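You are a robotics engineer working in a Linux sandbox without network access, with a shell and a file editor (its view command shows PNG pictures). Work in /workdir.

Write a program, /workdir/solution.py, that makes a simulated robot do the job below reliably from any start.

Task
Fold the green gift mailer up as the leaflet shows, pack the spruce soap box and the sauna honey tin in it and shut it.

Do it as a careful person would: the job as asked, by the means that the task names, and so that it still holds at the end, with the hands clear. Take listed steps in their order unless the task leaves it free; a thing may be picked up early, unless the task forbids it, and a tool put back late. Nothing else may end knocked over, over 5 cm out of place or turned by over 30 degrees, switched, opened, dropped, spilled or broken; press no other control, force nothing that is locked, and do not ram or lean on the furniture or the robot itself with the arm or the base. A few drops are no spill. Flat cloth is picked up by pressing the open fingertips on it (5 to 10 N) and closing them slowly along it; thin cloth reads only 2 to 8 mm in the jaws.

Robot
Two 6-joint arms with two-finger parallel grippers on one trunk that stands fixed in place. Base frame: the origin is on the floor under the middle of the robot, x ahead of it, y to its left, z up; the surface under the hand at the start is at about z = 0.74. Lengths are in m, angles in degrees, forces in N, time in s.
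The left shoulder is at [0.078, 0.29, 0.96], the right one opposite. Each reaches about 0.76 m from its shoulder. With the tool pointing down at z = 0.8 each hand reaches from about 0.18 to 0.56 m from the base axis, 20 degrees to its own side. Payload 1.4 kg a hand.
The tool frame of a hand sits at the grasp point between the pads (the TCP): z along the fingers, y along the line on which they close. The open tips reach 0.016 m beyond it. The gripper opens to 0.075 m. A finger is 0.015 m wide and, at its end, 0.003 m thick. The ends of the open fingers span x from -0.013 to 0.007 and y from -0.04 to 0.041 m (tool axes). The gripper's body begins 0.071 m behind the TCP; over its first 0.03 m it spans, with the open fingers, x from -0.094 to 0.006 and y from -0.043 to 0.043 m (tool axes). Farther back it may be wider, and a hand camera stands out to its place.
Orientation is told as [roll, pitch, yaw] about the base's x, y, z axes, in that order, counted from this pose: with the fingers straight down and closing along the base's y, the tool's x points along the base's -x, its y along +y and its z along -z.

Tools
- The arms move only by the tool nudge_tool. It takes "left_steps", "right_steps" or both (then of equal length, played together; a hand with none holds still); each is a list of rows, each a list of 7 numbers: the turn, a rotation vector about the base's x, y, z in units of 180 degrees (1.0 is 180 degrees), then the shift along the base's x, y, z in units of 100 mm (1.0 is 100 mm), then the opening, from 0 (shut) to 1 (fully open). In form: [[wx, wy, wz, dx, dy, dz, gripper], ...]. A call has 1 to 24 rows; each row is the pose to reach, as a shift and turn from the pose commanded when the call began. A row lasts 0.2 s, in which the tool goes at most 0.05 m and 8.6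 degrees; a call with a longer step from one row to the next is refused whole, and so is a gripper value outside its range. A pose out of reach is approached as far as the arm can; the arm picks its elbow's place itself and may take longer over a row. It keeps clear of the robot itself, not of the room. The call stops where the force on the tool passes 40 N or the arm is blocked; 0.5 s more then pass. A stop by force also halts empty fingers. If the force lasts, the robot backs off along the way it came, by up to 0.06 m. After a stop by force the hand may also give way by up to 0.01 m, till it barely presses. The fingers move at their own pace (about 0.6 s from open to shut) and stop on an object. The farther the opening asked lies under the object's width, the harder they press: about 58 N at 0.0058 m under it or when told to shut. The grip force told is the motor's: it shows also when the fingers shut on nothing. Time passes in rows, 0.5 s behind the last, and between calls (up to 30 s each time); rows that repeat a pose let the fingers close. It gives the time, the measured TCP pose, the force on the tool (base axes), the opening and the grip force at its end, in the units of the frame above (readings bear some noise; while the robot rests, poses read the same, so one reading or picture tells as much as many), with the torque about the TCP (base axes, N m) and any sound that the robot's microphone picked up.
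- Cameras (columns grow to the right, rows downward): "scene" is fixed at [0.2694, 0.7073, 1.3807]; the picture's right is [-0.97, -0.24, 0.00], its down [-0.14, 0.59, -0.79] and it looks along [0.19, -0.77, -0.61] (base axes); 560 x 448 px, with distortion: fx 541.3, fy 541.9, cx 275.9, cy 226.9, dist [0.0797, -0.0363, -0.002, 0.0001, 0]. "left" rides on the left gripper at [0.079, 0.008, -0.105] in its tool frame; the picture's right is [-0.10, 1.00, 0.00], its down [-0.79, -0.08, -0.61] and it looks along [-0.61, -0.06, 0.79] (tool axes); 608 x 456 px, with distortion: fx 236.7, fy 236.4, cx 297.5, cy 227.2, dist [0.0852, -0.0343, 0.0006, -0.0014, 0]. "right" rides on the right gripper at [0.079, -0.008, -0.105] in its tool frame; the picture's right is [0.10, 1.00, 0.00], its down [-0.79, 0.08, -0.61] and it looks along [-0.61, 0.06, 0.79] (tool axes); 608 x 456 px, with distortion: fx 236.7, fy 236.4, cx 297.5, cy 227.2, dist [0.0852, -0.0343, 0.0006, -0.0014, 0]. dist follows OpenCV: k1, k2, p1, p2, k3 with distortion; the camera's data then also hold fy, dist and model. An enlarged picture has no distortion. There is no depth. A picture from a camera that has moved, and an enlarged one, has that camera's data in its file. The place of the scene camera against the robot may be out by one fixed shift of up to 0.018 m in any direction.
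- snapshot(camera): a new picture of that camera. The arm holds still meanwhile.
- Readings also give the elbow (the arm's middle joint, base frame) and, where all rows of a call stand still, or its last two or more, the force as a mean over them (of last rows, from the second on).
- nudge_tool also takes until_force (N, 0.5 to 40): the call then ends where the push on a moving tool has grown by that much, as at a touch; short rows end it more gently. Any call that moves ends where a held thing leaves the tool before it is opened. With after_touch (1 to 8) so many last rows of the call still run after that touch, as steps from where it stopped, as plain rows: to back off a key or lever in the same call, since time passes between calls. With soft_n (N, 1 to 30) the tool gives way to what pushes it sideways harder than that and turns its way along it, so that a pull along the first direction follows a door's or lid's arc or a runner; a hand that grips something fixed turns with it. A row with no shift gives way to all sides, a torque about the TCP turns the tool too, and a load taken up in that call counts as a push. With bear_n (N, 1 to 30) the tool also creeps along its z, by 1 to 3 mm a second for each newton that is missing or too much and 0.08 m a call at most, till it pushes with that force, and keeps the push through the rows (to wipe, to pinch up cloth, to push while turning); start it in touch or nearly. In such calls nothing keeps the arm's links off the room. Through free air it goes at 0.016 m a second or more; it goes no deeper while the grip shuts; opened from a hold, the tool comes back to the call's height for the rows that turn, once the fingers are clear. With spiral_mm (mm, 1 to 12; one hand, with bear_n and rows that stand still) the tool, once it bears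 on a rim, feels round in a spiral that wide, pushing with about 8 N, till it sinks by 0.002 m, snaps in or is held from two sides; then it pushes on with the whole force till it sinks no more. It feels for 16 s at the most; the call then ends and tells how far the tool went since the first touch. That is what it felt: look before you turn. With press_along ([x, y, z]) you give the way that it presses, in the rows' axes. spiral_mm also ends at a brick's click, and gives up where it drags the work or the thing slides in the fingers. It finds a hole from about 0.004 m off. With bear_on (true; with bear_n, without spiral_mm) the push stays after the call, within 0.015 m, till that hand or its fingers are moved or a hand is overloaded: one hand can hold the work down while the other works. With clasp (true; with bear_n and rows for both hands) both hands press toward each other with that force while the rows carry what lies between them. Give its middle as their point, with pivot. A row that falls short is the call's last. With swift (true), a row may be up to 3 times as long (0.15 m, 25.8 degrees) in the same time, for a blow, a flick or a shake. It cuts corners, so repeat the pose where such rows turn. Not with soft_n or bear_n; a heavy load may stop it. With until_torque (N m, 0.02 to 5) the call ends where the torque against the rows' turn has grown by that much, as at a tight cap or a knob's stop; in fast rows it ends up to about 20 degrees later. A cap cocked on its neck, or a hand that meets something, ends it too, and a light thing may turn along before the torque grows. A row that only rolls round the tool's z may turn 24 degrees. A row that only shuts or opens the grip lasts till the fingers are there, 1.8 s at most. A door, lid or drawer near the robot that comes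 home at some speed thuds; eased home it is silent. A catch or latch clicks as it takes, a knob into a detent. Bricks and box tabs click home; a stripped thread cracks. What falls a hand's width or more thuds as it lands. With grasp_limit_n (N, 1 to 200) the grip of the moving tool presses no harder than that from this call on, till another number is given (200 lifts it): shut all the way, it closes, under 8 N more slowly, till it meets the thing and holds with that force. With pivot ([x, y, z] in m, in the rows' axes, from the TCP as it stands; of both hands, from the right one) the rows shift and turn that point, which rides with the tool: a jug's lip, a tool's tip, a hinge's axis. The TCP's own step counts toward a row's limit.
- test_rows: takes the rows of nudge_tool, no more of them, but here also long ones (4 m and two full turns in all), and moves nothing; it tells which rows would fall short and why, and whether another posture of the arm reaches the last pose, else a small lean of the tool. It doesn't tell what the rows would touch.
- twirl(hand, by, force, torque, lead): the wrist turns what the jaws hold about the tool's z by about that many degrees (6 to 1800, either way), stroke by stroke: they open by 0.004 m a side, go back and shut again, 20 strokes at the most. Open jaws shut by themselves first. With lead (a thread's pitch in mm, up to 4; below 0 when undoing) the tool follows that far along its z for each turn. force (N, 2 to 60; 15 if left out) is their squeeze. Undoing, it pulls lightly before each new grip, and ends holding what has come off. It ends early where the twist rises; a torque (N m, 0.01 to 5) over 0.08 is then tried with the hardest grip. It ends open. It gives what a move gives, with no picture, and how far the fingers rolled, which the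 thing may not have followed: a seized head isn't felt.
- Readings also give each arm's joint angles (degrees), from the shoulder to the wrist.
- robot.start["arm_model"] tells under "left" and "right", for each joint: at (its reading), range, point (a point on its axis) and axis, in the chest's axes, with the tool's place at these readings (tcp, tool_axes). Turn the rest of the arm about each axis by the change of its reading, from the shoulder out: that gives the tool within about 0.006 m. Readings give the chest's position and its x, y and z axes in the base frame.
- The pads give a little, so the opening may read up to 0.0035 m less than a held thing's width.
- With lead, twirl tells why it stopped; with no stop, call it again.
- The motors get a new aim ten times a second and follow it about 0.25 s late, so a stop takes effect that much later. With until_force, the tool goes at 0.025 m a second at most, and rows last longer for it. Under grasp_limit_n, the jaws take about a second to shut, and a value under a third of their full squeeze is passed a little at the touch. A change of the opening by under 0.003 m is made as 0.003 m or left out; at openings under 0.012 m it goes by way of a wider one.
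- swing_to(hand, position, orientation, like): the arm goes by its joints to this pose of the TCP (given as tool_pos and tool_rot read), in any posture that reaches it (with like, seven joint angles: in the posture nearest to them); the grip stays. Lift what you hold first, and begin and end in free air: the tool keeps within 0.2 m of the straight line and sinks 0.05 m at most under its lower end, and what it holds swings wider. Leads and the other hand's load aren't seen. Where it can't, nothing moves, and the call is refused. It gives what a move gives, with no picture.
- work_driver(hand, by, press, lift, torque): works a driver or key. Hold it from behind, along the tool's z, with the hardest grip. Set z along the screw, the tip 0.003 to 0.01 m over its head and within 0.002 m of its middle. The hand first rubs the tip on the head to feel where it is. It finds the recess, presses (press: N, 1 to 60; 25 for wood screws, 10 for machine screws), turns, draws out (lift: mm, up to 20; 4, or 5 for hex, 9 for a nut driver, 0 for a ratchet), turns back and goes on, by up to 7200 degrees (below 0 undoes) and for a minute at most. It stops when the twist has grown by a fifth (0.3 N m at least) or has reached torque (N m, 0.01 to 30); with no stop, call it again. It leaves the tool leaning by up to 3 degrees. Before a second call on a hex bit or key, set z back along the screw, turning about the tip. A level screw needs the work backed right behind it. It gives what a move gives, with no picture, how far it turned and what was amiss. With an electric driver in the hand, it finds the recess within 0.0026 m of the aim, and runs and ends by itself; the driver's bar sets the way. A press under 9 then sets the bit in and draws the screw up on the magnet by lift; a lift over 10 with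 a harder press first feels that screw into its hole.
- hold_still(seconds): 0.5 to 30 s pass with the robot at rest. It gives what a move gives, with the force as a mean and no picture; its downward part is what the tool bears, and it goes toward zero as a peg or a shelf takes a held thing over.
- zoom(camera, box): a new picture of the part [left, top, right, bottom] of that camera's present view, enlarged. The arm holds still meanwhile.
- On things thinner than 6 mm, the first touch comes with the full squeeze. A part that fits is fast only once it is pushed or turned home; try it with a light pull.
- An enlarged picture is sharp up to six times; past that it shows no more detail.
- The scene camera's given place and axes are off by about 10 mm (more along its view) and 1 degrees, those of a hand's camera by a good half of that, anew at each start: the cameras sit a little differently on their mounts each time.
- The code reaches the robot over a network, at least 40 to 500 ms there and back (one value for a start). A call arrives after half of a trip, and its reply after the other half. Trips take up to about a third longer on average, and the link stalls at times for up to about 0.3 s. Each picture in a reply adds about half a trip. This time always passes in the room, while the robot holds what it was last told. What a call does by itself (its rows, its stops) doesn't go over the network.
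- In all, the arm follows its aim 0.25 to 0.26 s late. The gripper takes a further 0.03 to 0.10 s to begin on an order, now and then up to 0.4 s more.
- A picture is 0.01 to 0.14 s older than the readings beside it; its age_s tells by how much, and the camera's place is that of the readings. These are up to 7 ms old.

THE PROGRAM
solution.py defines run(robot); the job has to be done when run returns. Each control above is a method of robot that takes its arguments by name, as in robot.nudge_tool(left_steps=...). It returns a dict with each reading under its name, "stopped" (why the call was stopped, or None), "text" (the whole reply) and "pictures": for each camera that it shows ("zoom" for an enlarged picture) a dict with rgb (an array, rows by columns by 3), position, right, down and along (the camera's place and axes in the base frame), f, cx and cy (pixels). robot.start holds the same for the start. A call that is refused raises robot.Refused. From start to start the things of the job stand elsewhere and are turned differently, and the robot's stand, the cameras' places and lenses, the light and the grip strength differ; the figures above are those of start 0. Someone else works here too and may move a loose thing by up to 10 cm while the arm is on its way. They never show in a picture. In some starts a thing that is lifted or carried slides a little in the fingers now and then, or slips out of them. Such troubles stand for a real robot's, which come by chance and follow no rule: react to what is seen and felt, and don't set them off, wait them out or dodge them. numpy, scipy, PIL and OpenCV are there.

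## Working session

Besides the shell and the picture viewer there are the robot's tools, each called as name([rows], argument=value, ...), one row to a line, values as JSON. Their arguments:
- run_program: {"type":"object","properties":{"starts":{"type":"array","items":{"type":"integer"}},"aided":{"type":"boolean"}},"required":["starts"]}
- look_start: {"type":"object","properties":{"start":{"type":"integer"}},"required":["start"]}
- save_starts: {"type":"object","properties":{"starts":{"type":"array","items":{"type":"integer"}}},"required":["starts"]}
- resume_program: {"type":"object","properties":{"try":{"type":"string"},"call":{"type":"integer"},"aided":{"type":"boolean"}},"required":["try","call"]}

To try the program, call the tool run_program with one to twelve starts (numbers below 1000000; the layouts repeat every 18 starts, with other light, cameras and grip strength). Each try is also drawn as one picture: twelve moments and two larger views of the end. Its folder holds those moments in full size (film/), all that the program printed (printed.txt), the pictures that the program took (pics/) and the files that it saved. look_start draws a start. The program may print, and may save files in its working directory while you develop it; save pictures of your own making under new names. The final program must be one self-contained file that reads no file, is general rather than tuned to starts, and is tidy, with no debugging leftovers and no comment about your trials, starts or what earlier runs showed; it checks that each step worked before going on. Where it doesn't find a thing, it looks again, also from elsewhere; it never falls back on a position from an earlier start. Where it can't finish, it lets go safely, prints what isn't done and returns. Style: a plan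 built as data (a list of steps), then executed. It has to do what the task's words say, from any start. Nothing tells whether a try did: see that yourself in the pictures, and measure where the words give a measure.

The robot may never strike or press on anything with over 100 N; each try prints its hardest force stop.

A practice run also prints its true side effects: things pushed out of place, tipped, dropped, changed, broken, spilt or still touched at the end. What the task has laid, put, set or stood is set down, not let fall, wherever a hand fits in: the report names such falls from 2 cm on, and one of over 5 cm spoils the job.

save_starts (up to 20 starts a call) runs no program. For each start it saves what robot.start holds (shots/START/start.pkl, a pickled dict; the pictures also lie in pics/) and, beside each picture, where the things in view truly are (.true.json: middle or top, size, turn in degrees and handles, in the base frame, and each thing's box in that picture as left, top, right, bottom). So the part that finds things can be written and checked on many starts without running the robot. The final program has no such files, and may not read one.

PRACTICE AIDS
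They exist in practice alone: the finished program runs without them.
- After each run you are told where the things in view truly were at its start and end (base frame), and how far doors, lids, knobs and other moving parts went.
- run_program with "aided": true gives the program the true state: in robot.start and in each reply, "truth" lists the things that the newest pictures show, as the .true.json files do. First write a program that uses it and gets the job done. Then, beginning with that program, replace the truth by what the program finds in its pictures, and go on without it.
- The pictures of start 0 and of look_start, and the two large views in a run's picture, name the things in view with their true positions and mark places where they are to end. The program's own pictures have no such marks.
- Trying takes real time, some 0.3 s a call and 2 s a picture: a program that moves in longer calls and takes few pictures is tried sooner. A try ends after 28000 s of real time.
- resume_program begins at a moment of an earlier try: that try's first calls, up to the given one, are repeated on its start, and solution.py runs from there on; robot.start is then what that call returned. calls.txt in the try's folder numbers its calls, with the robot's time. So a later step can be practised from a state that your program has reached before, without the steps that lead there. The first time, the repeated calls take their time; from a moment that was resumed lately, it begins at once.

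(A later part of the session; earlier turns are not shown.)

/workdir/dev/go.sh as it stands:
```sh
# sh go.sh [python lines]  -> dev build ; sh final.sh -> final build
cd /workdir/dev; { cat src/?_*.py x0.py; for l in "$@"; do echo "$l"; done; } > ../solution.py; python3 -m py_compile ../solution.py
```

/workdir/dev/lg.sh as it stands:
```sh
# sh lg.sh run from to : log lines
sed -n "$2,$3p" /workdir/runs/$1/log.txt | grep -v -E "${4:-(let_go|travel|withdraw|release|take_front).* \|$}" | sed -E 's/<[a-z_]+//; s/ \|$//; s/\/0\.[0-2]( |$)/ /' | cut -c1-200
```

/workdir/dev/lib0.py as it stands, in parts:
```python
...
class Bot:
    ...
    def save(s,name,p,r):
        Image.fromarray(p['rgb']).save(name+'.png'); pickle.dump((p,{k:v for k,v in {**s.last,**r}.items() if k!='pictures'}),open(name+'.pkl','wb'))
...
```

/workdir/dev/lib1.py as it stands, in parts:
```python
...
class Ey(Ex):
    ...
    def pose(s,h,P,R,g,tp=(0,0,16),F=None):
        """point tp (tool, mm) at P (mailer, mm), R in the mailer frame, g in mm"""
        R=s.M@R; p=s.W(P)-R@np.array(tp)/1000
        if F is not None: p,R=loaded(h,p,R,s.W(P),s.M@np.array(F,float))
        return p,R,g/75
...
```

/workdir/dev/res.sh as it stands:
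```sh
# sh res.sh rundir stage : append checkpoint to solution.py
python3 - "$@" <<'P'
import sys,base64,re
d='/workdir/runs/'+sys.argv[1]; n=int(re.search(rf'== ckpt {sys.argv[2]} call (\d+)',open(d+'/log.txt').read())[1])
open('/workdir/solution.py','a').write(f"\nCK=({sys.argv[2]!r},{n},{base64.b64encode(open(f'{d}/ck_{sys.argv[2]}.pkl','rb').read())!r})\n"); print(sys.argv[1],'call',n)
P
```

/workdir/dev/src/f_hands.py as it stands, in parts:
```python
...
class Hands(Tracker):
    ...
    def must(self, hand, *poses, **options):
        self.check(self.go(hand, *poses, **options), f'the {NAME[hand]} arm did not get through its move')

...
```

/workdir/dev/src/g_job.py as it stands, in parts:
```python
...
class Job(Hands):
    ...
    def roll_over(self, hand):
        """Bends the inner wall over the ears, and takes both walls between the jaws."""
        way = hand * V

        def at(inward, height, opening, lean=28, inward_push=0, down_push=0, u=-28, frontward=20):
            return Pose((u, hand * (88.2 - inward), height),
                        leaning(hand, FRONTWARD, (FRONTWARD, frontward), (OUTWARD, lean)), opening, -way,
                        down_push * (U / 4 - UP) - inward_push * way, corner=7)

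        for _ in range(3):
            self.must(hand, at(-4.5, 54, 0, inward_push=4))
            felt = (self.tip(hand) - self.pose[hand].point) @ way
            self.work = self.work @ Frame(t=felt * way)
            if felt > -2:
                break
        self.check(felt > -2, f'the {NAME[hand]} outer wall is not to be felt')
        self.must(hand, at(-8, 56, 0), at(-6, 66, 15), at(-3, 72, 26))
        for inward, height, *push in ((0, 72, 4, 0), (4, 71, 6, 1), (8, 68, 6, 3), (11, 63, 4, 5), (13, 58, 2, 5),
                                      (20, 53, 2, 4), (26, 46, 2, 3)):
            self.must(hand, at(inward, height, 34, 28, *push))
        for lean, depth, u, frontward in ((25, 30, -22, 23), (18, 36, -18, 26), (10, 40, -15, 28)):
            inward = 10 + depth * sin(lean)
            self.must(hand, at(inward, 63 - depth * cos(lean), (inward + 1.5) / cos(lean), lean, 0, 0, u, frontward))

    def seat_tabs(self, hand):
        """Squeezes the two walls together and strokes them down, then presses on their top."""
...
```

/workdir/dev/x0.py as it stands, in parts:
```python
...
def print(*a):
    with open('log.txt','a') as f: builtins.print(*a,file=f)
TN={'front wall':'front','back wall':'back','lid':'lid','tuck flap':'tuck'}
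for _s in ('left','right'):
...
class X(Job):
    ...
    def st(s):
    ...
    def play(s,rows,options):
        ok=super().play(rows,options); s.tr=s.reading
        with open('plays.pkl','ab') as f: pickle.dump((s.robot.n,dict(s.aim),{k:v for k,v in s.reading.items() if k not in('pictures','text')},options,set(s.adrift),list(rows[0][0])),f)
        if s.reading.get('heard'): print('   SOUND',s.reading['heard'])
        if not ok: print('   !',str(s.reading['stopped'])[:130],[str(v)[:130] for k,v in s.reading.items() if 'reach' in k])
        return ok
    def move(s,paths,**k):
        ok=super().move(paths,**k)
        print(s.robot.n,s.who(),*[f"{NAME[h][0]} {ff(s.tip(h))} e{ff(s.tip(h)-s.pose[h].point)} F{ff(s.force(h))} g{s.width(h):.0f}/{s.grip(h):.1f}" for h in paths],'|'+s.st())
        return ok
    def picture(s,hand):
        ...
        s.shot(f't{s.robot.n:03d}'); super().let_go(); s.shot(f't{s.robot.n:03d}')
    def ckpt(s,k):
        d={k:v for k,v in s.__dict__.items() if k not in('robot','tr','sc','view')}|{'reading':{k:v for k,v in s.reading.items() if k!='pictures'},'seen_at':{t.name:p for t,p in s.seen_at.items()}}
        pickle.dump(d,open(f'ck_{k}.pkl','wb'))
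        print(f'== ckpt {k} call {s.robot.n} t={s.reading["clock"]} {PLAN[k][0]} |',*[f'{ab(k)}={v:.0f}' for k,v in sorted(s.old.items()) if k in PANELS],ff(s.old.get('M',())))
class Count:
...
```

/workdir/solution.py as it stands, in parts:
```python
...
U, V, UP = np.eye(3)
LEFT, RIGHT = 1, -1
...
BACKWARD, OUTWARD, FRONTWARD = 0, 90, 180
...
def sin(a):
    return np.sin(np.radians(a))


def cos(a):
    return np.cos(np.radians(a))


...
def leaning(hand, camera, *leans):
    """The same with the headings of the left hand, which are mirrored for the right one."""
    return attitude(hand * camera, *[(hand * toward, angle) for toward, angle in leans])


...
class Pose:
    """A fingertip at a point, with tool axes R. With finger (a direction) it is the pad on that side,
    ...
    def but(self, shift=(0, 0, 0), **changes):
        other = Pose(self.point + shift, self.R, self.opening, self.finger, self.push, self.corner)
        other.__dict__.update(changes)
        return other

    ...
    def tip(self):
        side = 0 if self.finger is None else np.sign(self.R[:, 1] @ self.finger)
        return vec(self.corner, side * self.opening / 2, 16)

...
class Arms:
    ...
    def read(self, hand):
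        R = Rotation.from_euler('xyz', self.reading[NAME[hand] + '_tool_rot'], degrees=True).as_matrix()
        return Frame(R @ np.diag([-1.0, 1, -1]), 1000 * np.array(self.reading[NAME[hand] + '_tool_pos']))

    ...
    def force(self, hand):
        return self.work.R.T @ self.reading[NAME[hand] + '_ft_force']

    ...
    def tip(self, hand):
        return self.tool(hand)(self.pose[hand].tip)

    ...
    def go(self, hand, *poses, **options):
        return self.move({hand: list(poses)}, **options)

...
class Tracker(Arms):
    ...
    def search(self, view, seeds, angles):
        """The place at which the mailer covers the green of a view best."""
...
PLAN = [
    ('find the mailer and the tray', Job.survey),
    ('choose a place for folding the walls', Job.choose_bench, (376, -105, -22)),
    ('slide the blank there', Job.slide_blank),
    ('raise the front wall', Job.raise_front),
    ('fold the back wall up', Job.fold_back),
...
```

```bash
cd /workdir/dev; sh lg.sh 071_start0 169 275
```

```text
== ckpt 11 call 189 t=268.4 set the back wall square | B=90 F=90 lbe=85 lfe=89 lo=-0 L=0 rbe=86 rfe=90 ro=0 406,-106,1,-13,0
bench 400,-105,-13 tray 342,209,24
191  look l 0.88 d3,2,2 W397,-103,-12
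193 lift_inner l -30,225,-1 e-3,-1,0 F-2,1,4 g39 
194 lift_inner l -30,217,-1 e-3,-1,2 F1,9,8 g40/4.6
195 lift_inner l -29,216,15 e-2,0,1 F0,9,-1 g40/4.2 | li=6 lt=6
196 lift_inner l -29,181,59 e-2,-2,2 F-1,2,2 g39/1.3 | li=55 lt=15
197 lift_inner l -27,231,23 e0,0,-1 F1,1,2 g39 | li=25 lt=3
198  look l 0.95 d1,0,0 W398,-103,-12 lt=26/3 lo=-2/-0
200 stand_outer l -24,190,1 e-9,2,-4 F2,1,-2 g0/44.5 | li=28
201 stand_outer l -16,151,3 e-1,0,1 F-2,7,2 g0/44.7 | li=42 lo=11 lt=10
202 stand_outer l -16,141,25 e-1,0,1 F2,3,-3 g0/44.6 | li=25 lo=33 lt=5
203 stand_outer l -15,95,53 e0,3,-2 F-1,3,0 g0/44.4 | lbe=90 lo=90
204 roll_over l -28,92,54 e0,0,0 F5,4,-3 g0/44.1
205 roll_over l -28,97,67 e0,6,-5 F2,-1,-1 g26 | B=88
206 roll_over l -30,92,69 e-2,4,-3 F1,4,-2 g34 
207 roll_over l -30,89,69 e-2,4,-2 F-4,12,4 g34 | lbe=98 lfe=98 lt=15
208 roll_over l -31,86,66 e-3,6,-2 F-3,12,7 g34 | lbe=104 lfe=104 lt=37
209 roll_over l -29,76,60 e-1,-2,-3 F0,0,3 g34 | lbe=91 lfe=93 li=32 lo=84 lt=77
210 roll_over l -28,75,55 e0,0,-3 F-2,2,6 g34/1.1 | lbe=89 lfe=89 li=43
211 roll_over l -27,67,51 e1,-1,-2 F-4,2,3 g34/1.1 | lt=80
212 roll_over l -27,63,45 e1,1,-1 F-2,2,4 g34/1.9 | lo=90 lt=86
213 roll_over l -25,69,35 e-3,4,0 F-1,4,7 g25/3.8 | li=54 lt=99
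214 roll_over l -23,71,28 e-5,4,-1 F-4,3,5 g22/3.4 | li=62
215 roll_over l -22,74,24 e-7,2,0 F-6,6,10 g21/21.4 | li=65 lt=97
216 seat_tabs l -18,81,22 e-3,4,-2 F-4,4,-2 g24/8.1 | li=61
217 seat_tabs l -17,89,25 e-2,4,-5 F4,-2,-7 g9/57.9 | li=112 lt=68
218 seat_tabs l -17,89,25 e-2,4,-5 F1,2,-7 g9/14.1
219 seat_tabs l -19,89,23 e-4,4,-7 F-1,2,4 g9/13.7
220 seat_tabs l -20,89,21 e-5,4,-8 F-1,1,12 g9/14.8 | li=108 lt=72
   SOUND click, click
221 seat_tabs l -20,89,16 e-5,4,-10 F-1,1,13 g9/12.2 | li=100 lt=80
222 seat_tabs l -20,88,12 e-5,3,-10 F-4,2,14 g10/12.4
223 seat_tabs l -19,89,8 e-4,4,-10 F-3,3,16 g10/12.6
224 seat_tabs l -14,87,7 e1,2,-1 F1,-1,-2 g30 
226 seat_tabs l -13,89,79 e-1,4,-1 F-2,1,-1 g0/40.3
227 seat_tabs l -14,86,64 e-2,1,-1 F0,0,2 g0/40.0
228 seat_tabs l -14,85,62 e-2,0,-3 F-1,1,5 g0/39.5
229 seat_tabs l -15,85,60 e-3,0,-5 F-3,1,11 g0/39.8
== ckpt 13 call 230 t=322.1 roll the left side over its ears | B=88 F=90 lbe=89 lfe=89 li=100 lo=90 lt=80 L=0 rbe=86 rfe=90 ro=0 406,-106,1,-13,0
bench 396,-95,-9 tray 342,209,24
235  look l 0.88 d-5,-5,0 W402,-102,-12 B=87/88
239 hold_front l -55,34,30 e0,2,-5 F-3,2,23 g2/58.2
241  look r 0.92 d1,2,-1 W401,-103,-12
243 lift_inner r -33,-227,-1 e-6,-1,1 F-2,-1,13 g40 
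244 lift_inner r -33,-223,-1 e-6,-5,2 F-5,-14,20 g41/4.6
245 lift_inner r -30,-213,15 e-3,3,1 F-2,-7,-2 g41/3.2 | ri=5 rt=5
246 lift_inner r -26,-170,60 e1,12,3 F0,0,-2 g40 | ri=-0 rt=-1 M(409,-105,1,-12,0)
247 lift_inner r -28,-231,23 e-1,0,-1 F0,0,2 g40 
248  look r 0.91 d-3,0,0 W401,-103,-12 rt=1/-1 ro=-1/1
250 lift_inner r -33,-226,-1 e-6,0,0 F-4,-3,13 g40 
251 lift_inner r -33,-223,-1 e-6,-5,2 F-5,-13,20 g41/5.0
252 lift_inner r -30,-213,15 e-3,3,1 F-1,-7,-2 g41/4.0 | ri=4 ro=3 rt=4
253 lift_inner r -26,-171,60 e1,12,3 F1,-1,-3 g40 | ri=1 ro=0 rt=-0
254 lift_inner r -28,-231,23 e-1,0,-1 F0,0,2 g40 
255  look r 0.87 d-3,-1,0 W402,-102,-11 rt=2/-0 ro=-2/0
257 lift_inner r -31,-226,-1 e-4,-1,1 F-1,-2,10 g40 
258 lift_inner r -31,-223,-2 e-4,-5,1 F-4,-13,21 g41/4.4
259 lift_inner r -30,-213,16 e-3,3,1 F-1,-10,-1 g41/3.5 | ri=8 rt=7
260 lift_inner r -30,-179,58 e-3,3,2 F0,-3,0 g41/0.3 | ri=49 rt=17
261 lift_inner r -27,-232,23 e0,-1,0 F1,0,2 g40 | ri=20 rt=2
262  look r 0.86 d0,0,0 W403,-102,-11 rt=24/2 ro=-3/0
264 stand_outer r -26,-188,4 e-11,0,-1 F1,-2,-2 g0/44.2 | ri=25 ro=2 rt=6
265 stand_outer r -18,-149,5 e-3,3,3 F-2,-2,1 g0/43.5 | ri=38 ro=12 rt=12
266 stand_outer r -17,-139,26 e-2,2,1 F0,-2,-4 g0/43.4 | ri=23 ro=32 rt=6
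267 stand_outer r -15,-93,55 e0,-1,1 F1,-1,-2 g0/43.9 | rbe=90 ro=90 rt=4
268 roll_over r -27,-90,57 e1,2,3 F4,-4,-2 g0/43.4
269 roll_over r -27,-92,57 e1,1,3 F-1,-8,2 g0/43.4
270 roll_over r -27,-96,69 e1,-5,-3 F0,-1,-3 g26 
271 roll_over r -30,-83,77 e-2,5,5 F-1,-3,1 g34 | ri=31 rt=12
272 roll_over r -30,-75,78 e-2,9,7 F-2,-5,4 g34 | ri=40 rt=16
273 roll_over r -30,-70,75 e-2,10,7 F0,-4,4 g34 | ri=46 rt=21
274 roll_over r -30,-69,68 e-2,8,5 F0,0,5 g35/1.2 | ri=58 rt=26
275 roll_over r -29,-72,58 e-1,3,0 F-1,-1,6 g35/1.4 | ri=86
276 roll_over r -28,-67,53 e0,1,0 F-2,0,3 g35/0.8 | ri=96
277 roll_over r -27,-64,44 e1,-2,-2 F-3,-1,4 g34/0.7 | ri=111 rt=23
278 roll_over r -24,-69,33 e-2,-4,-3 F0,-2,3 g27/0.9 | ri=130 rt=20
279 roll_over r -23,-71,26 e-5,-4,-3 F-3,-2,3 g24/1.3 | ri=136
   ! stopped in row 2 (right hand): the held thing left the tool; the commanded pose is now the measured one []
281 roll_over r -20,-76,20 e-5,-5,-3 F-3,-3,1 g19/2.1 | ri=129 rt=36
282 seat_tabs r -19,-81,22 e-4,-4,-2 F-2,-4,-1 g26/2.2 | ri=126 rt=31
283 seat_tabs r -22,-90,25 e-7,-5,-5 F5,2,-6 g8/57.8 | ri=124 rt=55
284 seat_tabs r -22,-90,25 e-7,-5,-5 F3,-1,-5 g9/14.7 | ri=122 rt=58
285 seat_tabs r -24,-90,23 e-9,-5,-7 F1,-2,0 g9/14.9
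286 seat_tabs r -25,-91,22 e-10,-6,-7 F1,-3,8 g9/15.1
287 seat_tabs r -24,-91,19 e-9,-6,-7 F-2,-4,14 g9/11.9 | ri=119 rt=60
288 seat_tabs r -24,-91,16 e-9,-6,-6 F-3,-4,16 g9/13.4
289 seat_tabs r -24,-91,12 e-9,-6,-6 F-1,-4,16 g9/14.6
290 seat_tabs r -17,-82,12 e-2,3,0 F2,2,0 g30/1.1 | ri=112 rt=46
291 withdraw r -34,-80,80 e4,4,1 F0,-1,0 g30 | rbe=86 ri=76 ro=52 rt=34
292 seat_tabs r -14,-86,79 e-2,-1,-1 F-1,0,1 g0/43.8
293 seat_tabs r -15,-84,64 e-3,1,-1 F0,-1,2 g0/43.8 | ri=83
294 seat_tabs r -14,-84,63 e-2,1,-2 F0,-1,2 g0/43.3
295 seat_tabs r -17,-84,61 e-5,1,-4 F0,-1,8 g0/43.6 | ri=85
296 withdraw r -42,-94,112 e6,6,2 F1,-1,-2 g0/43.9 | ri=75
Trouble in the step "roll the right side over its ears": the right tabs have not clicked home.
```

```bash
cd /workdir/dev; python3 - <<'E'
import re
s=open('x0.py').read()
s=s.replace("""    def ckpt(s,k):
        d={k:v for k,v in s.__dict__.items() if k not in('robot','tr','sc','view')}|{'reading':{k:v for k,v in s.reading.items() if k!='pictures'},'seen_at':{t.name:p for t,p in s.seen_at.items()}}
        pickle.dump(d,open(f'ck_{k}.pkl','wb'))
""","""    def save(s):
        d={k:v for k,v in s.__dict__.items() if k not in('robot','tr','sc','view')}|{'reading':{k:v for k,v in s.reading.items() if k not in('pictures','text')},'seen_at':{t.name:p for t,p in s.seen_at.items()}}
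        with open('states.pkl','ab') as f: pickle.dump((s.robot.n,d),f)
    def ckpt(s,k):
        s.save()
""")
s=s.replace("""for h in paths],'|'+s.st())
""","""for h in paths],'|'+s.st()); s.save()
""")
open('x0.py','w').write(s)
open('res.sh','w').write('''# sh res.sh rundir stage [call] : append checkpoint to solution.py; plan goes on at stage+1
python3 - "$@" <<'P'
import sys,base64,re,pickle
d='/workdir/runs/'+sys.argv[1]; n=int(sys.argv[3] if len(sys.argv)>3 else re.search(rf'== ckpt {sys.argv[2]} call (\\d+)',open(d+'/log.txt').read())[1])
f=open(d+'/states.pkl','rb'); S={}
try:
    while 1: k,v=pickle.load(f); S[k]=v
except EOFError: pass
open('/workdir/solution.py','a').write(f"\\nCK=({sys.argv[2]!r},{n},{base64.b64encode(pickle.dumps(S[n]))!r})\\n"); print(sys.argv[1],'call',n)
P
''')
import pickle,glob,copy
for run in ('071_start0','071_start1','071_start8'):
  d='/workdir/runs/'+run+'/'
  out=open(d+'states.pkl','wb')
  for k,n in re.findall(r'== ckpt (\d+) call (\d+)',open(d+'log.txt').read()):
    pickle.dump((int(n),pickle.load(open(d+f'ck_{k}.pkl','rb'))),out)
  if run=='071_start0':
    ck=pickle.load(open(d+'ck_13.pkl','rb'))
    l=[f for f in sorted(glob.glob(d+'look*.pkl')) if int(f[-7:-4])>281][0]; print(l)
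    L=pickle.load(open(l,'rb'))[4]
    f=open(d+'plays.pkl','rb'); P={}
    try:
        while 1: p=pickle.load(f); P[p[0]]=p
    except EOFError: pass
    import numpy as np
    for n,op in((267,0),(281,15)):
        c=copy.deepcopy(ck); c.update(L); c['aim']=P[n][1]; c['reading']=P[n][2]; c['adrift']=P[n][4]; c['opening']={1:0,-1:op}; c['holding']={1:'front wall',-1:None}
        x,y,a=c['state'][22:]; a=np.radians(a); c['work']={'__c':'Frame','R':np.array([[np.cos(a),-np.sin(a),0],[np.sin(a),np.cos(a),0],[0,0,1]]),'t':np.array([x,y,740])}
        p=copy.deepcopy(c['pose'][-1]); M=np.diag([1.,-1,1]); p['point']=M@p['point']; p['R']=M@p['R']@M; c['pose'][1]=p
        pickle.dump((n,c),out)
  out.close()
E
cat > x1.py <<'E'
def exp(s):
    hand=RIGHT
    def at(opening, height=30, push=0, dv=2):
        return Pose((-15, hand * (89.7+dv - max(opening, 9.5) / 2), height),
                    leaning(hand, FRONTWARD, (FRONTWARD, 28)), opening, push=-push * UP, corner=7)
    s.clicks=0
    for g,dv in ((20,2),(30,2),(200,2),(20,-5),(20,9)):
        print('##',g,dv)
        s.go(hand, at(26, 24))
        s.go(hand, at(20, 27), at(14), at(0), at(0),grasp_limit_n=200)
        s.go(hand, at(0,dv=dv), at(0,dv=dv), grasp_limit_n=g)
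        for height, push in ((30, 5), (29, 10), (28, 14), (27, 18), (26, 21), (24, 23), (22,25)):
            if not s.go(hand, at(0, height, push,dv), step=4) or s.force(hand)[2] > 32: break
        if s.clicks: break
        s.go(hand, at(0, s.tip(hand)[2], 4).but(opening=22))
PLAN[15]=('exp',exp)
E
sh go.sh "$(cat x1.py)" LAST=15; sh res.sh 071_start0 14 281
```

```text
/workdir/runs/071_start0/look307.pkl
071_start0 call 281
```

resume_program(try="071_start0", call=281, aided=true)

```text
start 0: the program ran to its end; ended at 461 s after 54 calls; force stops 0; side effects: gift box front is still touched; gift box right side is still touched; gift box right inner is still touched; picture: runs/073_start0/film.png
truly, at the start (base frame, m): green gift mailer middle [0.276, -0.104, 0.741], turned -76.0 degrees; spruce soap box middle [0.388, 0.231, 0.753], turned 119.0 degrees; green gift mailer inside top [0.28, -0.103, 0.743], turned -76.0 degrees; sauna honey tin middle [0.304, 0.191, 0.753], turned 109.0 degrees; green gift mailer back wall middle [0.358, -0.084, 0.741], turned to -0.0 degrees (shut 90.0, open 0.0); green gift mailer right back ear middle [0.383, -0.19, 0.741], turned to 0.0 degrees (shut 90.0, open 0.0); green gift mailer left back ear middle [0.331, 0.021, 0.741], turned to 0.0 degrees (shut 90.0, open 0.0); small order tray middle [0.348, 0.212, 0.745], turned 115.0 degrees; green gift mailer lid middle [0.439, -0.064, 0.741], turned to -0.0 degrees (shut 90.0, open 0.0); green gift mailer right outer wall middle [0.304, -0.22, 0.741], turned to -0.0 degrees (shut 90.0, open 0.0); green gift mailer front wall middle [0.194, -0.124, 0.741], turned to 0.0 degrees (shut 90.0, open 0.0); green gift mailer left outer wall middle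 [0.248, 0.011, 0.741], turned to -0.0 degrees (shut 90.0, open 0.0); green gift mailer left inner wall middle [0.232, 0.076, 0.741], turned to 0.0 degrees (shut 90.0, open 0.0); green gift mailer left wall top middle [0.24, 0.044, 0.741], turned to 0.0 degrees (shut 90.0, open 0.0); green gift mailer right lid wing middle [0.463, -0.161, 0.741], turned to 0.0 degrees (shut 90.0, open 0.0); green gift mailer right wall top middle [0.313, -0.253, 0.741], turned to 0.0 degrees (shut 90.0, open 0.0)
truly, at the end (base frame, m): green gift mailer middle [0.406, -0.109, 0.742], turned -103.0 degrees; spruce soap box middle [0.392, 0.233, 0.753], turned 121.0 degrees; green gift mailer inside top [0.41, -0.11, 0.743], turned -103.0 degrees; sauna honey tin middle [0.308, 0.191, 0.753], turned 111.0 degrees; green gift mailer right front ear middle [0.357, -0.186, 0.77], turned to 89.5 degrees (shut 90.0, open 0.0); green gift mailer right outer wall middle [0.386, -0.196, 0.772], turned to 89.7 degrees (shut 90.0, open 0.0); green gift mailer right inner wall middle [0.388, -0.184, 0.778], turned to 117.4 degrees (shut 90.0, open 0.0); green gift mailer right wall top middle [0.386, -0.193, 0.805], turned to 49.5 degrees (shut 90.0, open 0.0); green gift mailer front wall middle [0.353, -0.097, 0.772], turned to 90.6 degrees (shut 90.0, open 0.0); green gift mailer right back ear middle [0.416, -0.199, 0.771], turned to 89.5 degrees (shut 90.0, open 0.0); green gift mailer left front ear middle [0.396, -0.02, 0.77], turned to 89.5 degrees (shut 90.0, open 0.0); green gift mailer left inner wall middle [0.424, -0.03, 0.774], turned to 99.1 degrees (shut 90.0, open 0.0); green gift mailer left wall top middle [0.425, -0.026, 0.803], turned to 80.1 degrees (shut 90.0, open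 0.0); green gift mailer left outer wall middle [0.426, -0.023, 0.772], turned to 89.6 degrees (shut 90.0, open 0.0); green gift mailer left back ear middle [0.455, -0.033, 0.771], turned to 89.5 degrees (shut 90.0, open 0.0); green gift mailer back wall middle [0.459, -0.122, 0.772], turned to 89.0 degrees (shut 90.0, open 0.0)
truly, parts that move: green gift mailer back wall turns from 90 (shut) to 0 (open) degrees: -0 at the start, -0 to 160.1 on the way, 89 at the end; green gift mailer right back ear turns from 90 (shut) to 0 (open) degrees: 0 at the start, -62.4 to 168.7 on the way, 89.5 at the end; green gift mailer left back ear turns from 90 (shut) to 0 (open) degrees: 0 at the start, -62.4 to 166.8 on the way, 89.5 at the end; green gift mailer lid turns from 90 (shut) to 0 (open) degrees: -0 at the start, -0.5 to 4.2 on the way, -0.4 at the end; green gift mailer right outer wall turns from 90 (shut) to 0 (open) degrees: -0 at the start, -0.8 to 90.6 on the way, 89.7 at the end; green gift mailer front wall turns from 90 (shut) to 0 (open) degrees: 0 at the start, -0.4 to 151.5 on the way, 90.6 at the end; green gift mailer left outer wall turns from 90 (shut) to 0 (open) degrees: -0 at the start, -0 to 90.9 on the way, 89.6 at the end; green gift mailer left inner wall turns from 90 (shut) to 0 (open) degrees: 0 at the start, 0 to 111.8 on the way, 99.1 at the end
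```

```bash
cd /workdir/dev; d=$(ls ../runs | tail -1); echo $d; sh lg.sh $d 1 100; tail -5 ../runs/$d/printed.txt
```

```text
073_start0
## 20 2
282 exp r -18,-79,23 e-3,0,-1 F-2,-4,1 g26/0.8 | rbe=89 ri=126 ro=89 rt=30 M(410,-104,1,-11,0)
283 exp r -20,-89,26 e-5,-2,-4 F6,4,-13 g8/57.5 | rt=53
284 exp r -21,-89,26 e-6,-2,-4 F4,2,-12 g8/20.1 | ri=122 rt=58
285 exp r -22,-89,24 e-7,-2,-6 F-1,-1,-4 g9/20.8
286 exp r -24,-89,22 e-9,-2,-7 F1,-1,8 g9/20.3
287 exp r -24,-89,21 e-9,-2,-7 F-2,-1,21 g9/20.3 | ri=120 rt=60
288 exp r -25,-89,20 e-10,-3,-7 F-3,-2,24 g9/21.8
289 exp r -26,-90,17 e-11,-3,-9 F-3,-2,24 g9/22.6
290 exp r -26,-91,14 e-11,-4,-10 F-2,-2,23 g9/22.4
291 exp r -27,-92,10 e-12,-5,-12 F-1,-1,26 g9/22.5
292 exp r -22,-85,7 e-7,2,-4 F-1,-1,1 g22 | ri=118 rt=51 M(408,-107,1,-13,0)
## 30 2
293 exp r -17,-80,23 e-2,-2,-1 F1,-1,-5 g26/1.2 | ri=112 rt=45
294 exp r -18,-90,26 e-3,-3,-4 F4,2,-12 g8/58.5 | ri=123 rt=56
295 exp r -19,-90,26 e-4,-3,-4 F5,2,-12 g8/30.4
296 exp r -21,-90,25 e-6,-3,-5 F2,0,-4 g8/30.7 | ri=121 rt=58
297 exp r -22,-90,23 e-7,-3,-6 F-1,-3,6 g8/30.5
298 exp r -22,-90,21 e-7,-3,-7 F2,-4,15 g8/30.3
299 exp r -22,-91,20 e-7,-4,-7 F-3,-5,26 g8/30.6
300 exp r -24,-92,17 e-9,-5,-9 F-4,-2,26 g8/30.5
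301 exp r -27,-93,15 e-12,-6,-9 F-4,-5,34 g8/30.8 | ri=119 rt=60
302 exp r -23,-85,12 e-8,2,-4 F-2,-1,2 g23/0.5 | ri=116 rt=49
## 200 2
303 exp r -18,-82,23 e-3,-4,-1 F0,-1,-3 g26/1.5 | ri=112 rt=46
304 exp r -18,-90,28 e-3,-3,-2 F5,2,-9 g8/52.3 | ri=123 rt=56
305 exp r -18,-90,28 e-3,-3,-2 F4,1,-7 g8/52.4
306 exp r -20,-90,26 e-5,-3,-4 F2,-1,7 g8/52.0
307 exp r -20,-90,25 e-5,-3,-4 F3,-2,15 g8/52.5
308 exp r -20,-90,24 e-5,-3,-4 F-1,-3,25 g8/53.0 | ri=121 rt=58
309 exp r -24,-92,20 e-9,-5,-7 F0,-5,26 g8/52.4
310 exp r -25,-93,19 e-10,-6,-7 F-2,-4,35 g8/52.7
311 exp r -22,-85,16 e-7,2,-3 F0,-1,0 g22/0.9 | ri=116 rt=49
## 20 -5
312 exp r -19,-82,23 e-4,-3,-1 F0,-1,-3 g26/1.2 | ri=111 rt=46
313 exp r -19,-90,26 e-4,-3,-4 F5,1,-13 g8/56.9 | ri=123 rt=56
314 exp r -20,-89,27 e-5,-9,-3 F0,-7,-6 g9/21.0 | ri=121 rt=58
315 exp r -22,-89,25 e-7,-9,-5 F3,-4,0 g9/22.1
316 exp r -23,-90,23 e-8,-10,-6 F2,-7,12 g9/22.4
317 exp r -22,-90,22 e-7,-10,-6 F0,-5,20 g9/21.6
318 exp r -23,-91,20 e-8,-11,-7 F-2,-5,25 g9/22.6 | rt=60
319 exp r -24,-91,17 e-9,-11,-9 F-1,-7,25 g9/23.0 | ri=119
320 exp r -24,-91,14 e-9,-11,-10 F-1,-6,26 g9/22.8
321 exp r -25,-92,11 e-10,-12,-11 F0,-5,25 g9/23.2
322 exp r -25,-87,7 e-10,0,-4 F1,1,0 g22/0.3 | ri=117 rt=51
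## 20 9
323 exp r -18,-82,23 e-3,-3,-1 F1,-1,-4 g26/1.6 | ri=112 rt=46
324 exp r -20,-91,26 e-5,-4,-4 F4,3,-13 g8/57.9 | ri=123 rt=56
325 exp r -19,-93,26 e-4,1,-4 F5,4,-11 g9/20.6
326 exp r -21,-94,24 e-6,0,-6 F-1,0,-3 g9/20.6 | ri=121 rt=59
327 exp r -22,-94,22 e-7,0,-7 F1,2,5 g9/20.5 | M(405,-110,1,-13,1)
328 exp r -23,-93,21 e-8,1,-7 F0,0,13 g9/20.2
329 exp r -23,-94,20 e-8,0,-7 F-1,-1,23 g9/21.6
330 exp r -25,-94,17 e-10,0,-9 F-2,-2,23 g9/21.9
331 exp r -26,-95,14 e-11,-1,-10 F-1,-1,25 g9/22.2
332 exp r -26,-95,11 e-11,-1,-11 F-1,-2,25 g9/22.8 | ri=119 rt=61
333 exp r -24,-87,6 e-9,0,-5 F-3,-2,2 g23/0.7 | rt=50
== ckpt 15 call 333 t=460.4 exp | B=88 F=90 lbe=89 lfe=89 li=100 lo=90 lt=80 L=0 rbe=89 rfe=90 ri=119 ro=89 rt=50 405,-110,1,-13,1
DONE
```

```bash
cd /workdir/dev; sh lg.sh 071_start0 276 330 "(let_go|travel|withdraw|release|seat_tabs).* \|$" | cut -c1-150 | head -40; python3 - <<'E'
s=open('src/g_job.py').read()
a=s.index('        self.must(hand, at(-8, 56, 0), at(-6, 66, 15)'); b=s.index('        for lean, depth, u, frontward in')
s=s[:a]+'''        self.must(hand, at(-8, 56, 0), at(-7, 66, 15, 34), at(-6, 75 + DZ, 26, 38), at(-3, 74 + DZ, 26, 38, 1.5))
        miss = self.tip(hand) - self.pose[hand].point
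        lift = DZ - np.clip(miss[2] - 1.2 * miss @ way, -6, 6) * 0.7
        for inward, height, *push in ((-3, 74, 1.5, 0), (0, 70.5, 4, 3), (3, 67, 6.5, 6.5), (6, 63.5, 6.5, 7)):
            self.must(hand, at(inward, height + lift, 26, 38, *push), step=3)
        for inward, height, *push in ((9, 62, 4, 6), (13, 58, 2, 5), (20, 53, 2, 4), (26, 46, 2, 3)):
            self.must(hand, at(inward, height, 34, 28, *push))
'''+s[b:]
open('src/g_job.py','w').write(s)
E
cat > x1.py <<'E'
def exp(s):
    s.clicks=0; s.roll_over(RIGHT); s.seat_tabs(RIGHT)
PLAN[15]=('exp',exp)
E
sh go.sh "$(cat x1.py)" LAST=15 DZ=0; sh res.sh 071_start0 14 267
```

```text
307  look l 0.82 d-1,8,-1 W405,-104,-9 B=87/89
309 take_front l -60,34,34 e-5,2,-1 F-3,2,1 g40 
310 take_front l -54,32,35 e1,0,0 F-4,2,0 g2/57.8
311 hold_front l -56,35,30 e-1,3,-5 F-2,3,24 g2/58.1
313  look r 0.80 d2,-3,0 W404,-101,-10
315 stand_outer r -27,-188,5 e-12,0,-1 F2,0,-2 g0/41.9
316 stand_outer r -21,-146,6 e-6,5,5 F2,-2,-2 g0/42.2
317 stand_outer r -21,-137,29 e-6,5,5 F1,-1,-3 g0/42.3
318 stand_outer r -17,-93,54 e-2,-2,-1 F0,0,-4 g0/42.4 | rbe=90 ro=90 M(410,-103,1,-9,0)
319 roll_over r -28,-91,56 e0,2,2 F5,-4,-3 g0/41.9
320 roll_over r -29,-92,56 e-1,1,2 F3,-8,0 g0/42.2
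321 roll_over r -27,-95,70 e1,-3,-2 F0,0,-2 g26/0.5 | rbe=87 ro=67
322 roll_over r -32,-79,80 e-4,9,8 F1,-1,1 g34 | ro=75
323 roll_over r -34,-72,79 e-6,13,8 F0,-1,2 g34/0.3 | ro=82
324 roll_over r -34,-67,78 e-6,13,10 F-2,-2,7 g34 | rbe=89 ro=88
325 roll_over r -32,-75,63 e-4,2,0 F-1,-1,1 g34/0.4 | ro=76
326 roll_over r -31,-77,57 e-3,-2,-1 F-4,-5,12 g35/2.4 | ri=87 ro=73
327 roll_over r -30,-69,52 e-2,-1,-1 F0,-2,7 g33/11.5 | rfe=97 ri=110 ro=82 rt=15
328 roll_over r -31,-66,43 e-3,-3,-3 F-1,-1,4 g34/0.5 | rfe=89 ri=100 ro=85 rt=37
329 roll_over r -27,-70,32 e-5,-4,-3 F-1,-3,3 g25/1.5 | ri=110 ro=89 rt=46
330 roll_over r -24,-72,26 e-6,-4,-3 F-3,-3,3 g23/1.0 | ri=114
331 roll_over r -23,-76,21 e-8,-5,-3 F-3,-3,2 g17/1.2 | ri=120 rt=48
332 seat_tabs r -20,-81,22 e-5,-4,-2 F-2,-3,0 g26/1.5 | ri=112 rt=46
333 seat_tabs r -21,-90,26 e-6,-5,-4 F5,3,-11 g8/47.9 | ri=123 rt=56
334 seat_tabs r -21,-90,26 e-6,-5,-4 F5,2,-9 g9/14.4 | ri=121 rt=58
337 seat_tabs r -24,-90,19 e-9,-5,-7 F-1,-3,12 g9/11.1 | rt=60
338 seat_tabs r -23,-90,15 e-8,-5,-7 F-4,-3,14 g9/12.4 | ri=119
340 seat_tabs r -17,-84,11 e-2,1,0 F0,0,-1 g30/0.7 | ri=114 rt=48
341 withdraw r -45,-83,73 e3,2,0 F2,1,0 g30 | rbe=87 ri=76 ro=53 rt=34
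342 seat_tabs r -16,-90,79 e-4,-5,-1 F-2,-1,2 g0/44.4 | ro=41
343 seat_tabs r -16,-87,65 e-4,-2,0 F0,0,2 g0/44.6 | ri=81 ro=39
345 seat_tabs r -17,-88,60 e-5,-3,-5 F2,1,2 g0/44.7 | ri=85 ro=36
346 withdraw r -39,-90,118 e3,2,2 F0,0,-2 g0/44.8 | ri=75 ro=41
Trouble in the step "roll the right side over its ears": the right tabs have not clicked home.
355  look l 0.78 d1,4,0 W406,-101,-7 B=88/89
357 take_front l -59,35,35 e-4,3,0 F-2,2,1 g40 
358 take_front l -55,32,34 e0,0,-1 F-4,2,2 g2/58.1
071_start0 call 267
```

resume_program(try="071_start0", call=267, aided=true)

```text
start 0: the program ran to its end; ended at 412 s after 32 calls; force stops 0; side effects: gift box front is still touched; picture: runs/074_start0/film.png
truly, at the start (base frame, m): green gift mailer middle [0.276, -0.104, 0.741], turned -76.0 degrees; spruce soap box middle [0.388, 0.231, 0.753], turned 119.0 degrees; green gift mailer inside top [0.28, -0.103, 0.743], turned -76.0 degrees; sauna honey tin middle [0.304, 0.191, 0.753], turned 109.0 degrees; green gift mailer back wall middle [0.358, -0.084, 0.741], turned to -0.0 degrees (shut 90.0, open 0.0); green gift mailer right back ear middle [0.383, -0.19, 0.741], turned to 0.0 degrees (shut 90.0, open 0.0); green gift mailer left back ear middle [0.331, 0.021, 0.741], turned to 0.0 degrees (shut 90.0, open 0.0); small order tray middle [0.348, 0.212, 0.745], turned 115.0 degrees; green gift mailer lid middle [0.439, -0.064, 0.741], turned to -0.0 degrees (shut 90.0, open 0.0); green gift mailer right outer wall middle [0.304, -0.22, 0.741], turned to -0.0 degrees (shut 90.0, open 0.0); green gift mailer front wall middle [0.194, -0.124, 0.741], turned to 0.0 degrees (shut 90.0, open 0.0); green gift mailer left outer wall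 middle [0.248, 0.011, 0.741], turned to -0.0 degrees (shut 90.0, open 0.0); green gift mailer left inner wall middle [0.232, 0.076, 0.741], turned to 0.0 degrees (shut 90.0, open 0.0); green gift mailer left wall top middle [0.24, 0.044, 0.741], turned to 0.0 degrees (shut 90.0, open 0.0); green gift mailer right lid wing middle [0.463, -0.161, 0.741], turned to 0.0 degrees (shut 90.0, open 0.0); green gift mailer right wall top middle [0.313, -0.253, 0.741], turned to 0.0 degrees (shut 90.0, open 0.0)
truly, at the end (base frame, m): green gift mailer middle [0.409, -0.105, 0.742], turned -102.0 degrees; spruce soap box middle [0.392, 0.233, 0.753], turned 121.0 degrees; green gift mailer inside top [0.413, -0.106, 0.743], turned -102.0 degrees; sauna honey tin middle [0.308, 0.191, 0.753], turned 111.0 degrees; green gift mailer front wall middle [0.357, -0.094, 0.772], turned to 90.8 degrees (shut 90.0, open 0.0); green gift mailer left front ear middle [0.397, -0.015, 0.77], turned to 89.5 degrees (shut 90.0, open 0.0); green gift mailer left inner wall middle [0.426, -0.025, 0.774], turned to 99.1 degrees (shut 90.0, open 0.0); green gift mailer left wall top middle [0.427, -0.021, 0.803], turned to 80.1 degrees (shut 90.0, open 0.0); green gift mailer left outer wall middle [0.427, -0.018, 0.772], turned to 89.6 degrees (shut 90.0, open 0.0); green gift mailer right wall top middle [0.392, -0.188, 0.803], turned to 79.7 degrees (shut 90.0, open 0.0); green gift mailer left back ear middle [0.456, -0.028, 0.771], turned to 89.5 degrees (shut 90.0, open 0.0); green gift mailer right front ear middle [0.363, -0.182, 0.77], turned to 89.5 degrees (shut 90.0, open 0.0); green gift mailer right inner wall middle [0.393, -0.185, 0.774], turned to 99.5 degrees (shut 90.0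, open 0.0); green gift mailer right outer wall middle [0.391, -0.191, 0.772], turned to 89.6 degrees (shut 90.0, open 0.0); green gift mailer right lid wing middle [0.443, -0.213, 0.855], turned to 0.1 degrees (shut 90.0, open 0.0); green gift mailer back wall middle [0.462, -0.116, 0.772], turned to 89.6 degrees (shut 90.0, open 0.0)
truly, parts that move: green gift mailer back wall turns from 90 (shut) to 0 (open) degrees: -0 at the start, -0 to 160.1 on the way, 89.6 at the end; green gift mailer right back ear turns from 90 (shut) to 0 (open) degrees: 0 at the start, -62.4 to 168.7 on the way, 89.5 at the end; green gift mailer left back ear turns from 90 (shut) to 0 (open) degrees: 0 at the start, -62.4 to 166.8 on the way, 89.5 at the end; green gift mailer lid turns from 90 (shut) to 0 (open) degrees: -0 at the start, -0.5 to 4.2 on the way, -0.4 at the end; green gift mailer right outer wall turns from 90 (shut) to 0 (open) degrees: -0 at the start, -0.8 to 90.4 on the way, 89.6 at the end; green gift mailer front wall turns from 90 (shut) to 0 (open) degrees: 0 at the start, -0.4 to 151.5 on the way, 90.8 at the end; green gift mailer left outer wall turns from 90 (shut) to 0 (open) degrees: -0 at the start, -0 to 90.9 on the way, 89.6 at the end; green gift mailer left inner wall turns from 90 (shut) to 0 (open) degrees: 0 at the start, 0 to 111.8 on the way, 99.1 at the end
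```

```bash
cd /workdir/dev; d=$(ls ../runs | tail -1); echo $d; sh lg.sh $d 1 100; tail -5 ../runs/$d/printed.txt
```

```text
074_start0
268 roll_over r -27,-90,57 e1,2,3 F4,-5,-2 g0/43.7 | rbe=90 ri=22 ro=90 rt=4 M(410,-104,1,-12,0)
269 roll_over r -27,-92,56 e1,1,2 F-2,-8,2 g0/43.3
270 roll_over r -29,-91,74 e-1,0,0 F0,-1,2 g26 
271 roll_over r -30,-90,75 e-2,2,1 F1,-2,3 g26 
272 roll_over r -30,-85,72 e-2,3,2 F-1,-3,6 g26/0.6 | ri=33 rt=14
273 roll_over r -29,-82,69 e-1,3,2 F-1,-5,8 g26/0.5 | ri=38 rt=29
274 roll_over r -29,-79,65 e-1,3,1 F-1,-2,7 g26/0.3 | rt=51
275 roll_over r -26,-73,66 e2,7,4 F0,1,2 g34/1.0 | ri=36 rt=49
276 roll_over r -26,-73,60 e2,3,2 F-3,-1,4 g34/2.0 | ri=42 rt=64
277 roll_over r -26,-67,54 e2,1,1 F-1,-1,4 g34 | rt=74
278 roll_over r -26,-63,46 e2,-1,0 F0,-3,6 g34/2.1 | rt=86
279 roll_over r -24,-69,35 e-2,-4,-1 F-2,-4,8 g25/3.1 | ri=52 rt=99
   ! stopped in row 1 (right hand): the held thing left the tool; the commanded pose is now the measured one []
281 roll_over r -22,-71,27 e-4,-4,-2 F-4,-4,7 g23/4.0 | ri=60
282 roll_over r -22,-73,24 e-7,-2,0 F-7,-8,18 g22/30.6
283 seat_tabs r -18,-81,22 e-3,-4,-2 F-1,-3,0 g27/1.5
284 seat_tabs r -19,-89,26 e-4,-4,-4 F3,0,-10 g9/57.6 | ri=111 rt=69
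285 seat_tabs r -20,-90,26 e-5,-5,-4 F3,1,-8 g9/13.9
286 seat_tabs r -21,-90,25 e-6,-5,-5 F0,-2,2 g9/14.3
287 seat_tabs r -22,-90,24 e-7,-5,-5 F-2,-4,12 g9/14.7
   SOUND click, click
288 seat_tabs r -21,-90,20 e-6,-5,-6 F-2,-2,13 g9/11.9 | ri=101 rt=80
289 seat_tabs r -21,-90,16 e-6,-5,-6 F0,-3,15 g10/12.8
290 seat_tabs r -21,-90,12 e-6,-5,-6 F-2,-4,15 g10/13.6
291 seat_tabs r -15,-85,12 e0,0,0 F0,1,-2 g30 
293 seat_tabs r -14,-88,79 e-2,-3,-1 F-1,0,1 g0/44.0
294 seat_tabs r -15,-86,64 e-3,-1,-1 F-1,1,2 g0/43.9
295 seat_tabs r -15,-85,61 e-3,0,-4 F1,-1,1 g0/44.3
296 seat_tabs r -20,-86,58 e-8,-1,-7 F0,1,2 g0/44.2
== ckpt 15 call 297 t=411.6 exp | B=88 F=90 lbe=89 lfe=89 li=100 lo=90 lt=80 L=0 rbe=90 rfe=90 ri=101 ro=90 rt=80 410,-104,1,-12,0
DONE
```

```bash
cd /workdir/dev; cat chk.py; cat t.py; cat lay.py | cut -c1-600
```

```text
exec(open('/workdir/dev/src/a_geo.py').read())
from scipy.spatial import cKDTree
np.set_printoptions(precision=1,suppress=True,linewidth=200)
GX=np.load('/workdir/dev/guard_x.npy').reshape(-1,7); LK=[0,1,1,1,2,2,3]
def joint_room(hand, tool):
    q = joints(hand, tool)
    return -99.0 if q is None else min((q - JOINT_LOW).min(), (JOINT_HIGH - q).min())
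def segd(a0,a1,b0,b1):
    d1=a1-a0; d2=b1-b0; r=a0-b0
    a=(d1*d1).sum(-1)+1e-12; e=(d2*d2).sum(-1)+1e-12; f=(d2*r).sum(-1); c=(d1*r).sum(-1); b=(d1*d2).sum(-1)
    s=np.clip((b*f-c*e)/(a*e-b*b+1e-14),0,1); t=np.clip((b*s+f)/e,0,1); s=np.clip((b*t-c)/a,0,1)
    return np.linalg.norm(r+d1*s[...,None]-d2*t[...,None],axis=-1)
def caps(h,T):
    q=joints(h,T)
    if q is None: return None
    _,P,A=arm_at(h,q); n=A[1]; d3=unit(P[3]-P[2]); d4=unit(P[4]-P[3]); x0=-h*A[4]; R=T.R; z=R[:,2]
    F=np.array([(P[3],np.cross(n,d3),h*n,d3),(P[4],x0,h*n,d4),(P[4],x0,h*np.cross(z,x0),z),(T.t,R[:,0],h*R[:,1],z)])[LK]
    a=F[:,0]+np.einsum('kij,ki->kj',F[:,1:],GX[:,:3]); b=F[:,0]+np.einsum('kij,ki->kj',F[:,1:],GX[:,3:6])
    return np.vstack([a,P[2]]),np.vstack([b,P[3]]),np.r_[GX[:,6],33]
def guard(c1,c2): return (segd(c1[0][:,None],c1[1][:,None],c2[0][None],c2[1][None])-c1[2][:,None]-c2[2][None]).min()
_c={}
def cloud(g,h=1):
    g=round(g/2)*2
    if (g,h) in _c: return _c[g,h]
    P=[]
    for z in (16,12,8,2,-4,-10,-18,-26,-35,-44,-55):
        xl=np.interp(-z,[-16,8,28,43,53],[-8,-27,-45,-64,-95]); t=np.interp(-z,[-16,8,55],[3,7,25])
        for x in np.linspace(xl,7,2+int((7-xl)/14)):
            for y in (g/2,g/2+t): P+=[(x,y,z),(x,-y,z)]
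    w=max(41,g/2+25)
    for z in (-71,-92):
        for x in np.linspace(-94,6,7):
            for y in np.linspace(-41,41,6): P.append((x,y,z))
    for x in np.linspace(-94,6,7): P+=[(x,w,-70),(x,-w,-70)]
    for z in range(-105,-196,-18):
        for a in range(0,360,36): P.append((-43.7+30*cos(a),30*sin(a),z))
    for x in range(-10,80,12): P+=[(x,8*h+d,-120+e) for d in(-7,7) for e in(-7,7)]
    P+=[(88+a,8*h+b,-116+c) for a in(-14,14) for b in(-14,14) for c in(-14,14)]
    _c[g,h]=np.array(P,float); return _c[g,h]
def platform(P,c):
    f=lambda X:np.linalg.norm(np.maximum(np.stack([X[:,0]-134,X[:,2]-844],-1),0),axis=-1)
    return min(f(P).min()-28,(np.minimum(f(c[0]),f(c[1]))-c[2])[1:6].min()-25)
POLY={k:np.array(v[3],float) for k,v in PANELS.items()}
def paneld(Q,poly):
    a=poly; d=np.roll(poly,-1,0)-a; r=Q[:,None,:2]-a; t=np.clip((r*d).sum(-1)/(d*d).sum(-1),0,1); e=np.linalg.norm(r-t[...,None]*d,axis=-1).min(1)
    y=r[...,1]; cr=((y>0)!=(y-d[:,1]>0))&(r[...,0]<y*d[:,0]/np.where(d[:,1]==0,1e-9,d[:,1])); ins=cr.sum(1)%2==1
    return np.hypot(np.where(ins,0,e),Q[:,2]-1.5)-1.5
def card(Pm,Pt,fr,touch=()):
    """min distance hand cloud (mailer frame) to panels; touched panels count only for points >30 mm behind the tip"""
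    o={}; far=Pt[:,2]<-14
    for k,F in fr.items():
        Q=F.inv(Pm[far] if k in touch or abs(F.R[2,2]-1)<1e-3 else Pm); o[k]=paneld(Q,POLY[k]).min()
    o['table']=Pm[far,2].min(); k=min(o,key=o.get); return o[k],k
def tool(P,R,g=0,finger=None,x=0):
    tp=vec(x,0 if finger is None else np.sign(R[:,1]@finger)*g/2,16); return Frame(R,np.asarray(P,float)-R@tp),g
def check(M,L=None,Rr=None,ang=None,touch=()):
    """L,Rr: (Frame in mailer axes,g)"""
    o={}; cs={}; Ps={}; fr=folded(ang) if ang is not None else None
    if fr and 'root' in ang: fr={k:fr[ang['root']].inv@v for k,v in fr.items()}
    for h,t in ((1,L),(-1,Rr)):
        if t is None: continue
        n='LR'[h<0]; T=M@t[0]; o['j'+n]=joint_room(h,T); c=caps(h,T)
        if c is None: continue
        cs[h]=c; Pt=cloud(t[1],h); Ps[h]=T(Pt); o['p'+n]=platform(Ps[h],c)
        Q=t[0](Pt); Q=Q[Q[:,1]>250]
        if len(Q): o['t'+n]=Q[:,2].min()
        if fr: d,k=card(t[0](Pt),Pt,fr,touch); o[f'c{n}:{k}']=d
    if len(cs)==2: o['guard']=guard(cs[1],cs[-1]); o['hh']=cKDTree(Ps[1]).query(Ps[-1])[0].min()-3
    return o
NEED={'t':32,'j':6,'p':15,'c':10,'g':22,'h':18}
def slack(o): return min((v-NEED[k[0]])*(2 if k[0]=='j' else 1) for k,v in o.items())
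def fmt(o): return ' '.join(f'{k}={v:.0f}' for k,v in o.items() if v<NEED[k[0]]+25)
def worst(os):
    w={}
    for o in os:
        for k,v in o.items(): w[k]=min(v,w.get(k,1e9))
    return w
def pol(H,n,a,r): return np.array(H,float)+(-np.array(n,float)*cos(a)+UP*sin(a))*r
def search(f,bounds,n=250,seed=0,it=250):
    rng=np.random.default_rng(seed); lo,hi=np.array(bounds,float).T; sc=lambda x:slack(f(*x))
    X=lo+(hi-lo)*rng.random((n,len(lo))); S=[sc(x) for x in X]; x=X[np.argmax(S)]; s=max(S)
    for i in range(it):
        y=np.clip(x+(hi-lo)*rng.normal(0,0.15*(1-i/it)+0.01,len(lo))*(rng.random(len(lo))<0.6),lo,hi); t=sc(y)
        if t>=s: x,s=y,t
    return x.round(),round(s),fmt(f(*x))
def htool(P,A,g):
    low=min((A@vec(x,y*(g/2+3),0))[2] for x in(-8,7) for y in(-1,1)); return tool(np.array(P)-low*UP,A,g)
def att(s,c,*le): return attitude(s*c,*[(s*a,b) for a,b in le])
def two(M,s,work,hold,ang,touch=()): return check(M,*((work,hold) if s>0 else (hold,work)),ang,touch)
def polar(hinge, way, angle, radius): return np.asarray(hinge, float) + radius * (way * cos(angle) + UP * sin(angle))
import sys,time; sys.argv=sys.argv[:1]
from dry import *
from lay import TR,MA
for n,t in TR.items():
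    m=MA[n]; R=Fake(*m); R.job=b=D(R); b.stage=1; b.tray=S['on_table'](*t); p=S['PLAN'][1]; p[1](b,*p[2:]); b.slide_blank()
    print(n,*[f"{k[1][:22]} {n}={v:.0f};" for k,o in R.seen.items() for n,v in o.items() if v<NEED[n[0]]+3 and n[0]!='t'])
import json,glob,numpy as np
TR={};MA={}
for n in range(18):
    o={}
    for f in glob.glob(f'/workdir/shots/{n}/pics/*.true.json'):
        for t in json.load(open(f))['things']: o[t['name']]=t
    s,t,m=o['spruce soap box'],o['sauna honey tin'],o['green gift mailer']
    c=1000*(0.52*np.array(s['centre'])+0.48*np.array(t['centre'])); TR[n]=(c[0],c[1],s['yaw']-4+90); MA[n]=(m['centre'][0]*1000,m['centre'][1]*1000,m['yaw']+90)
```

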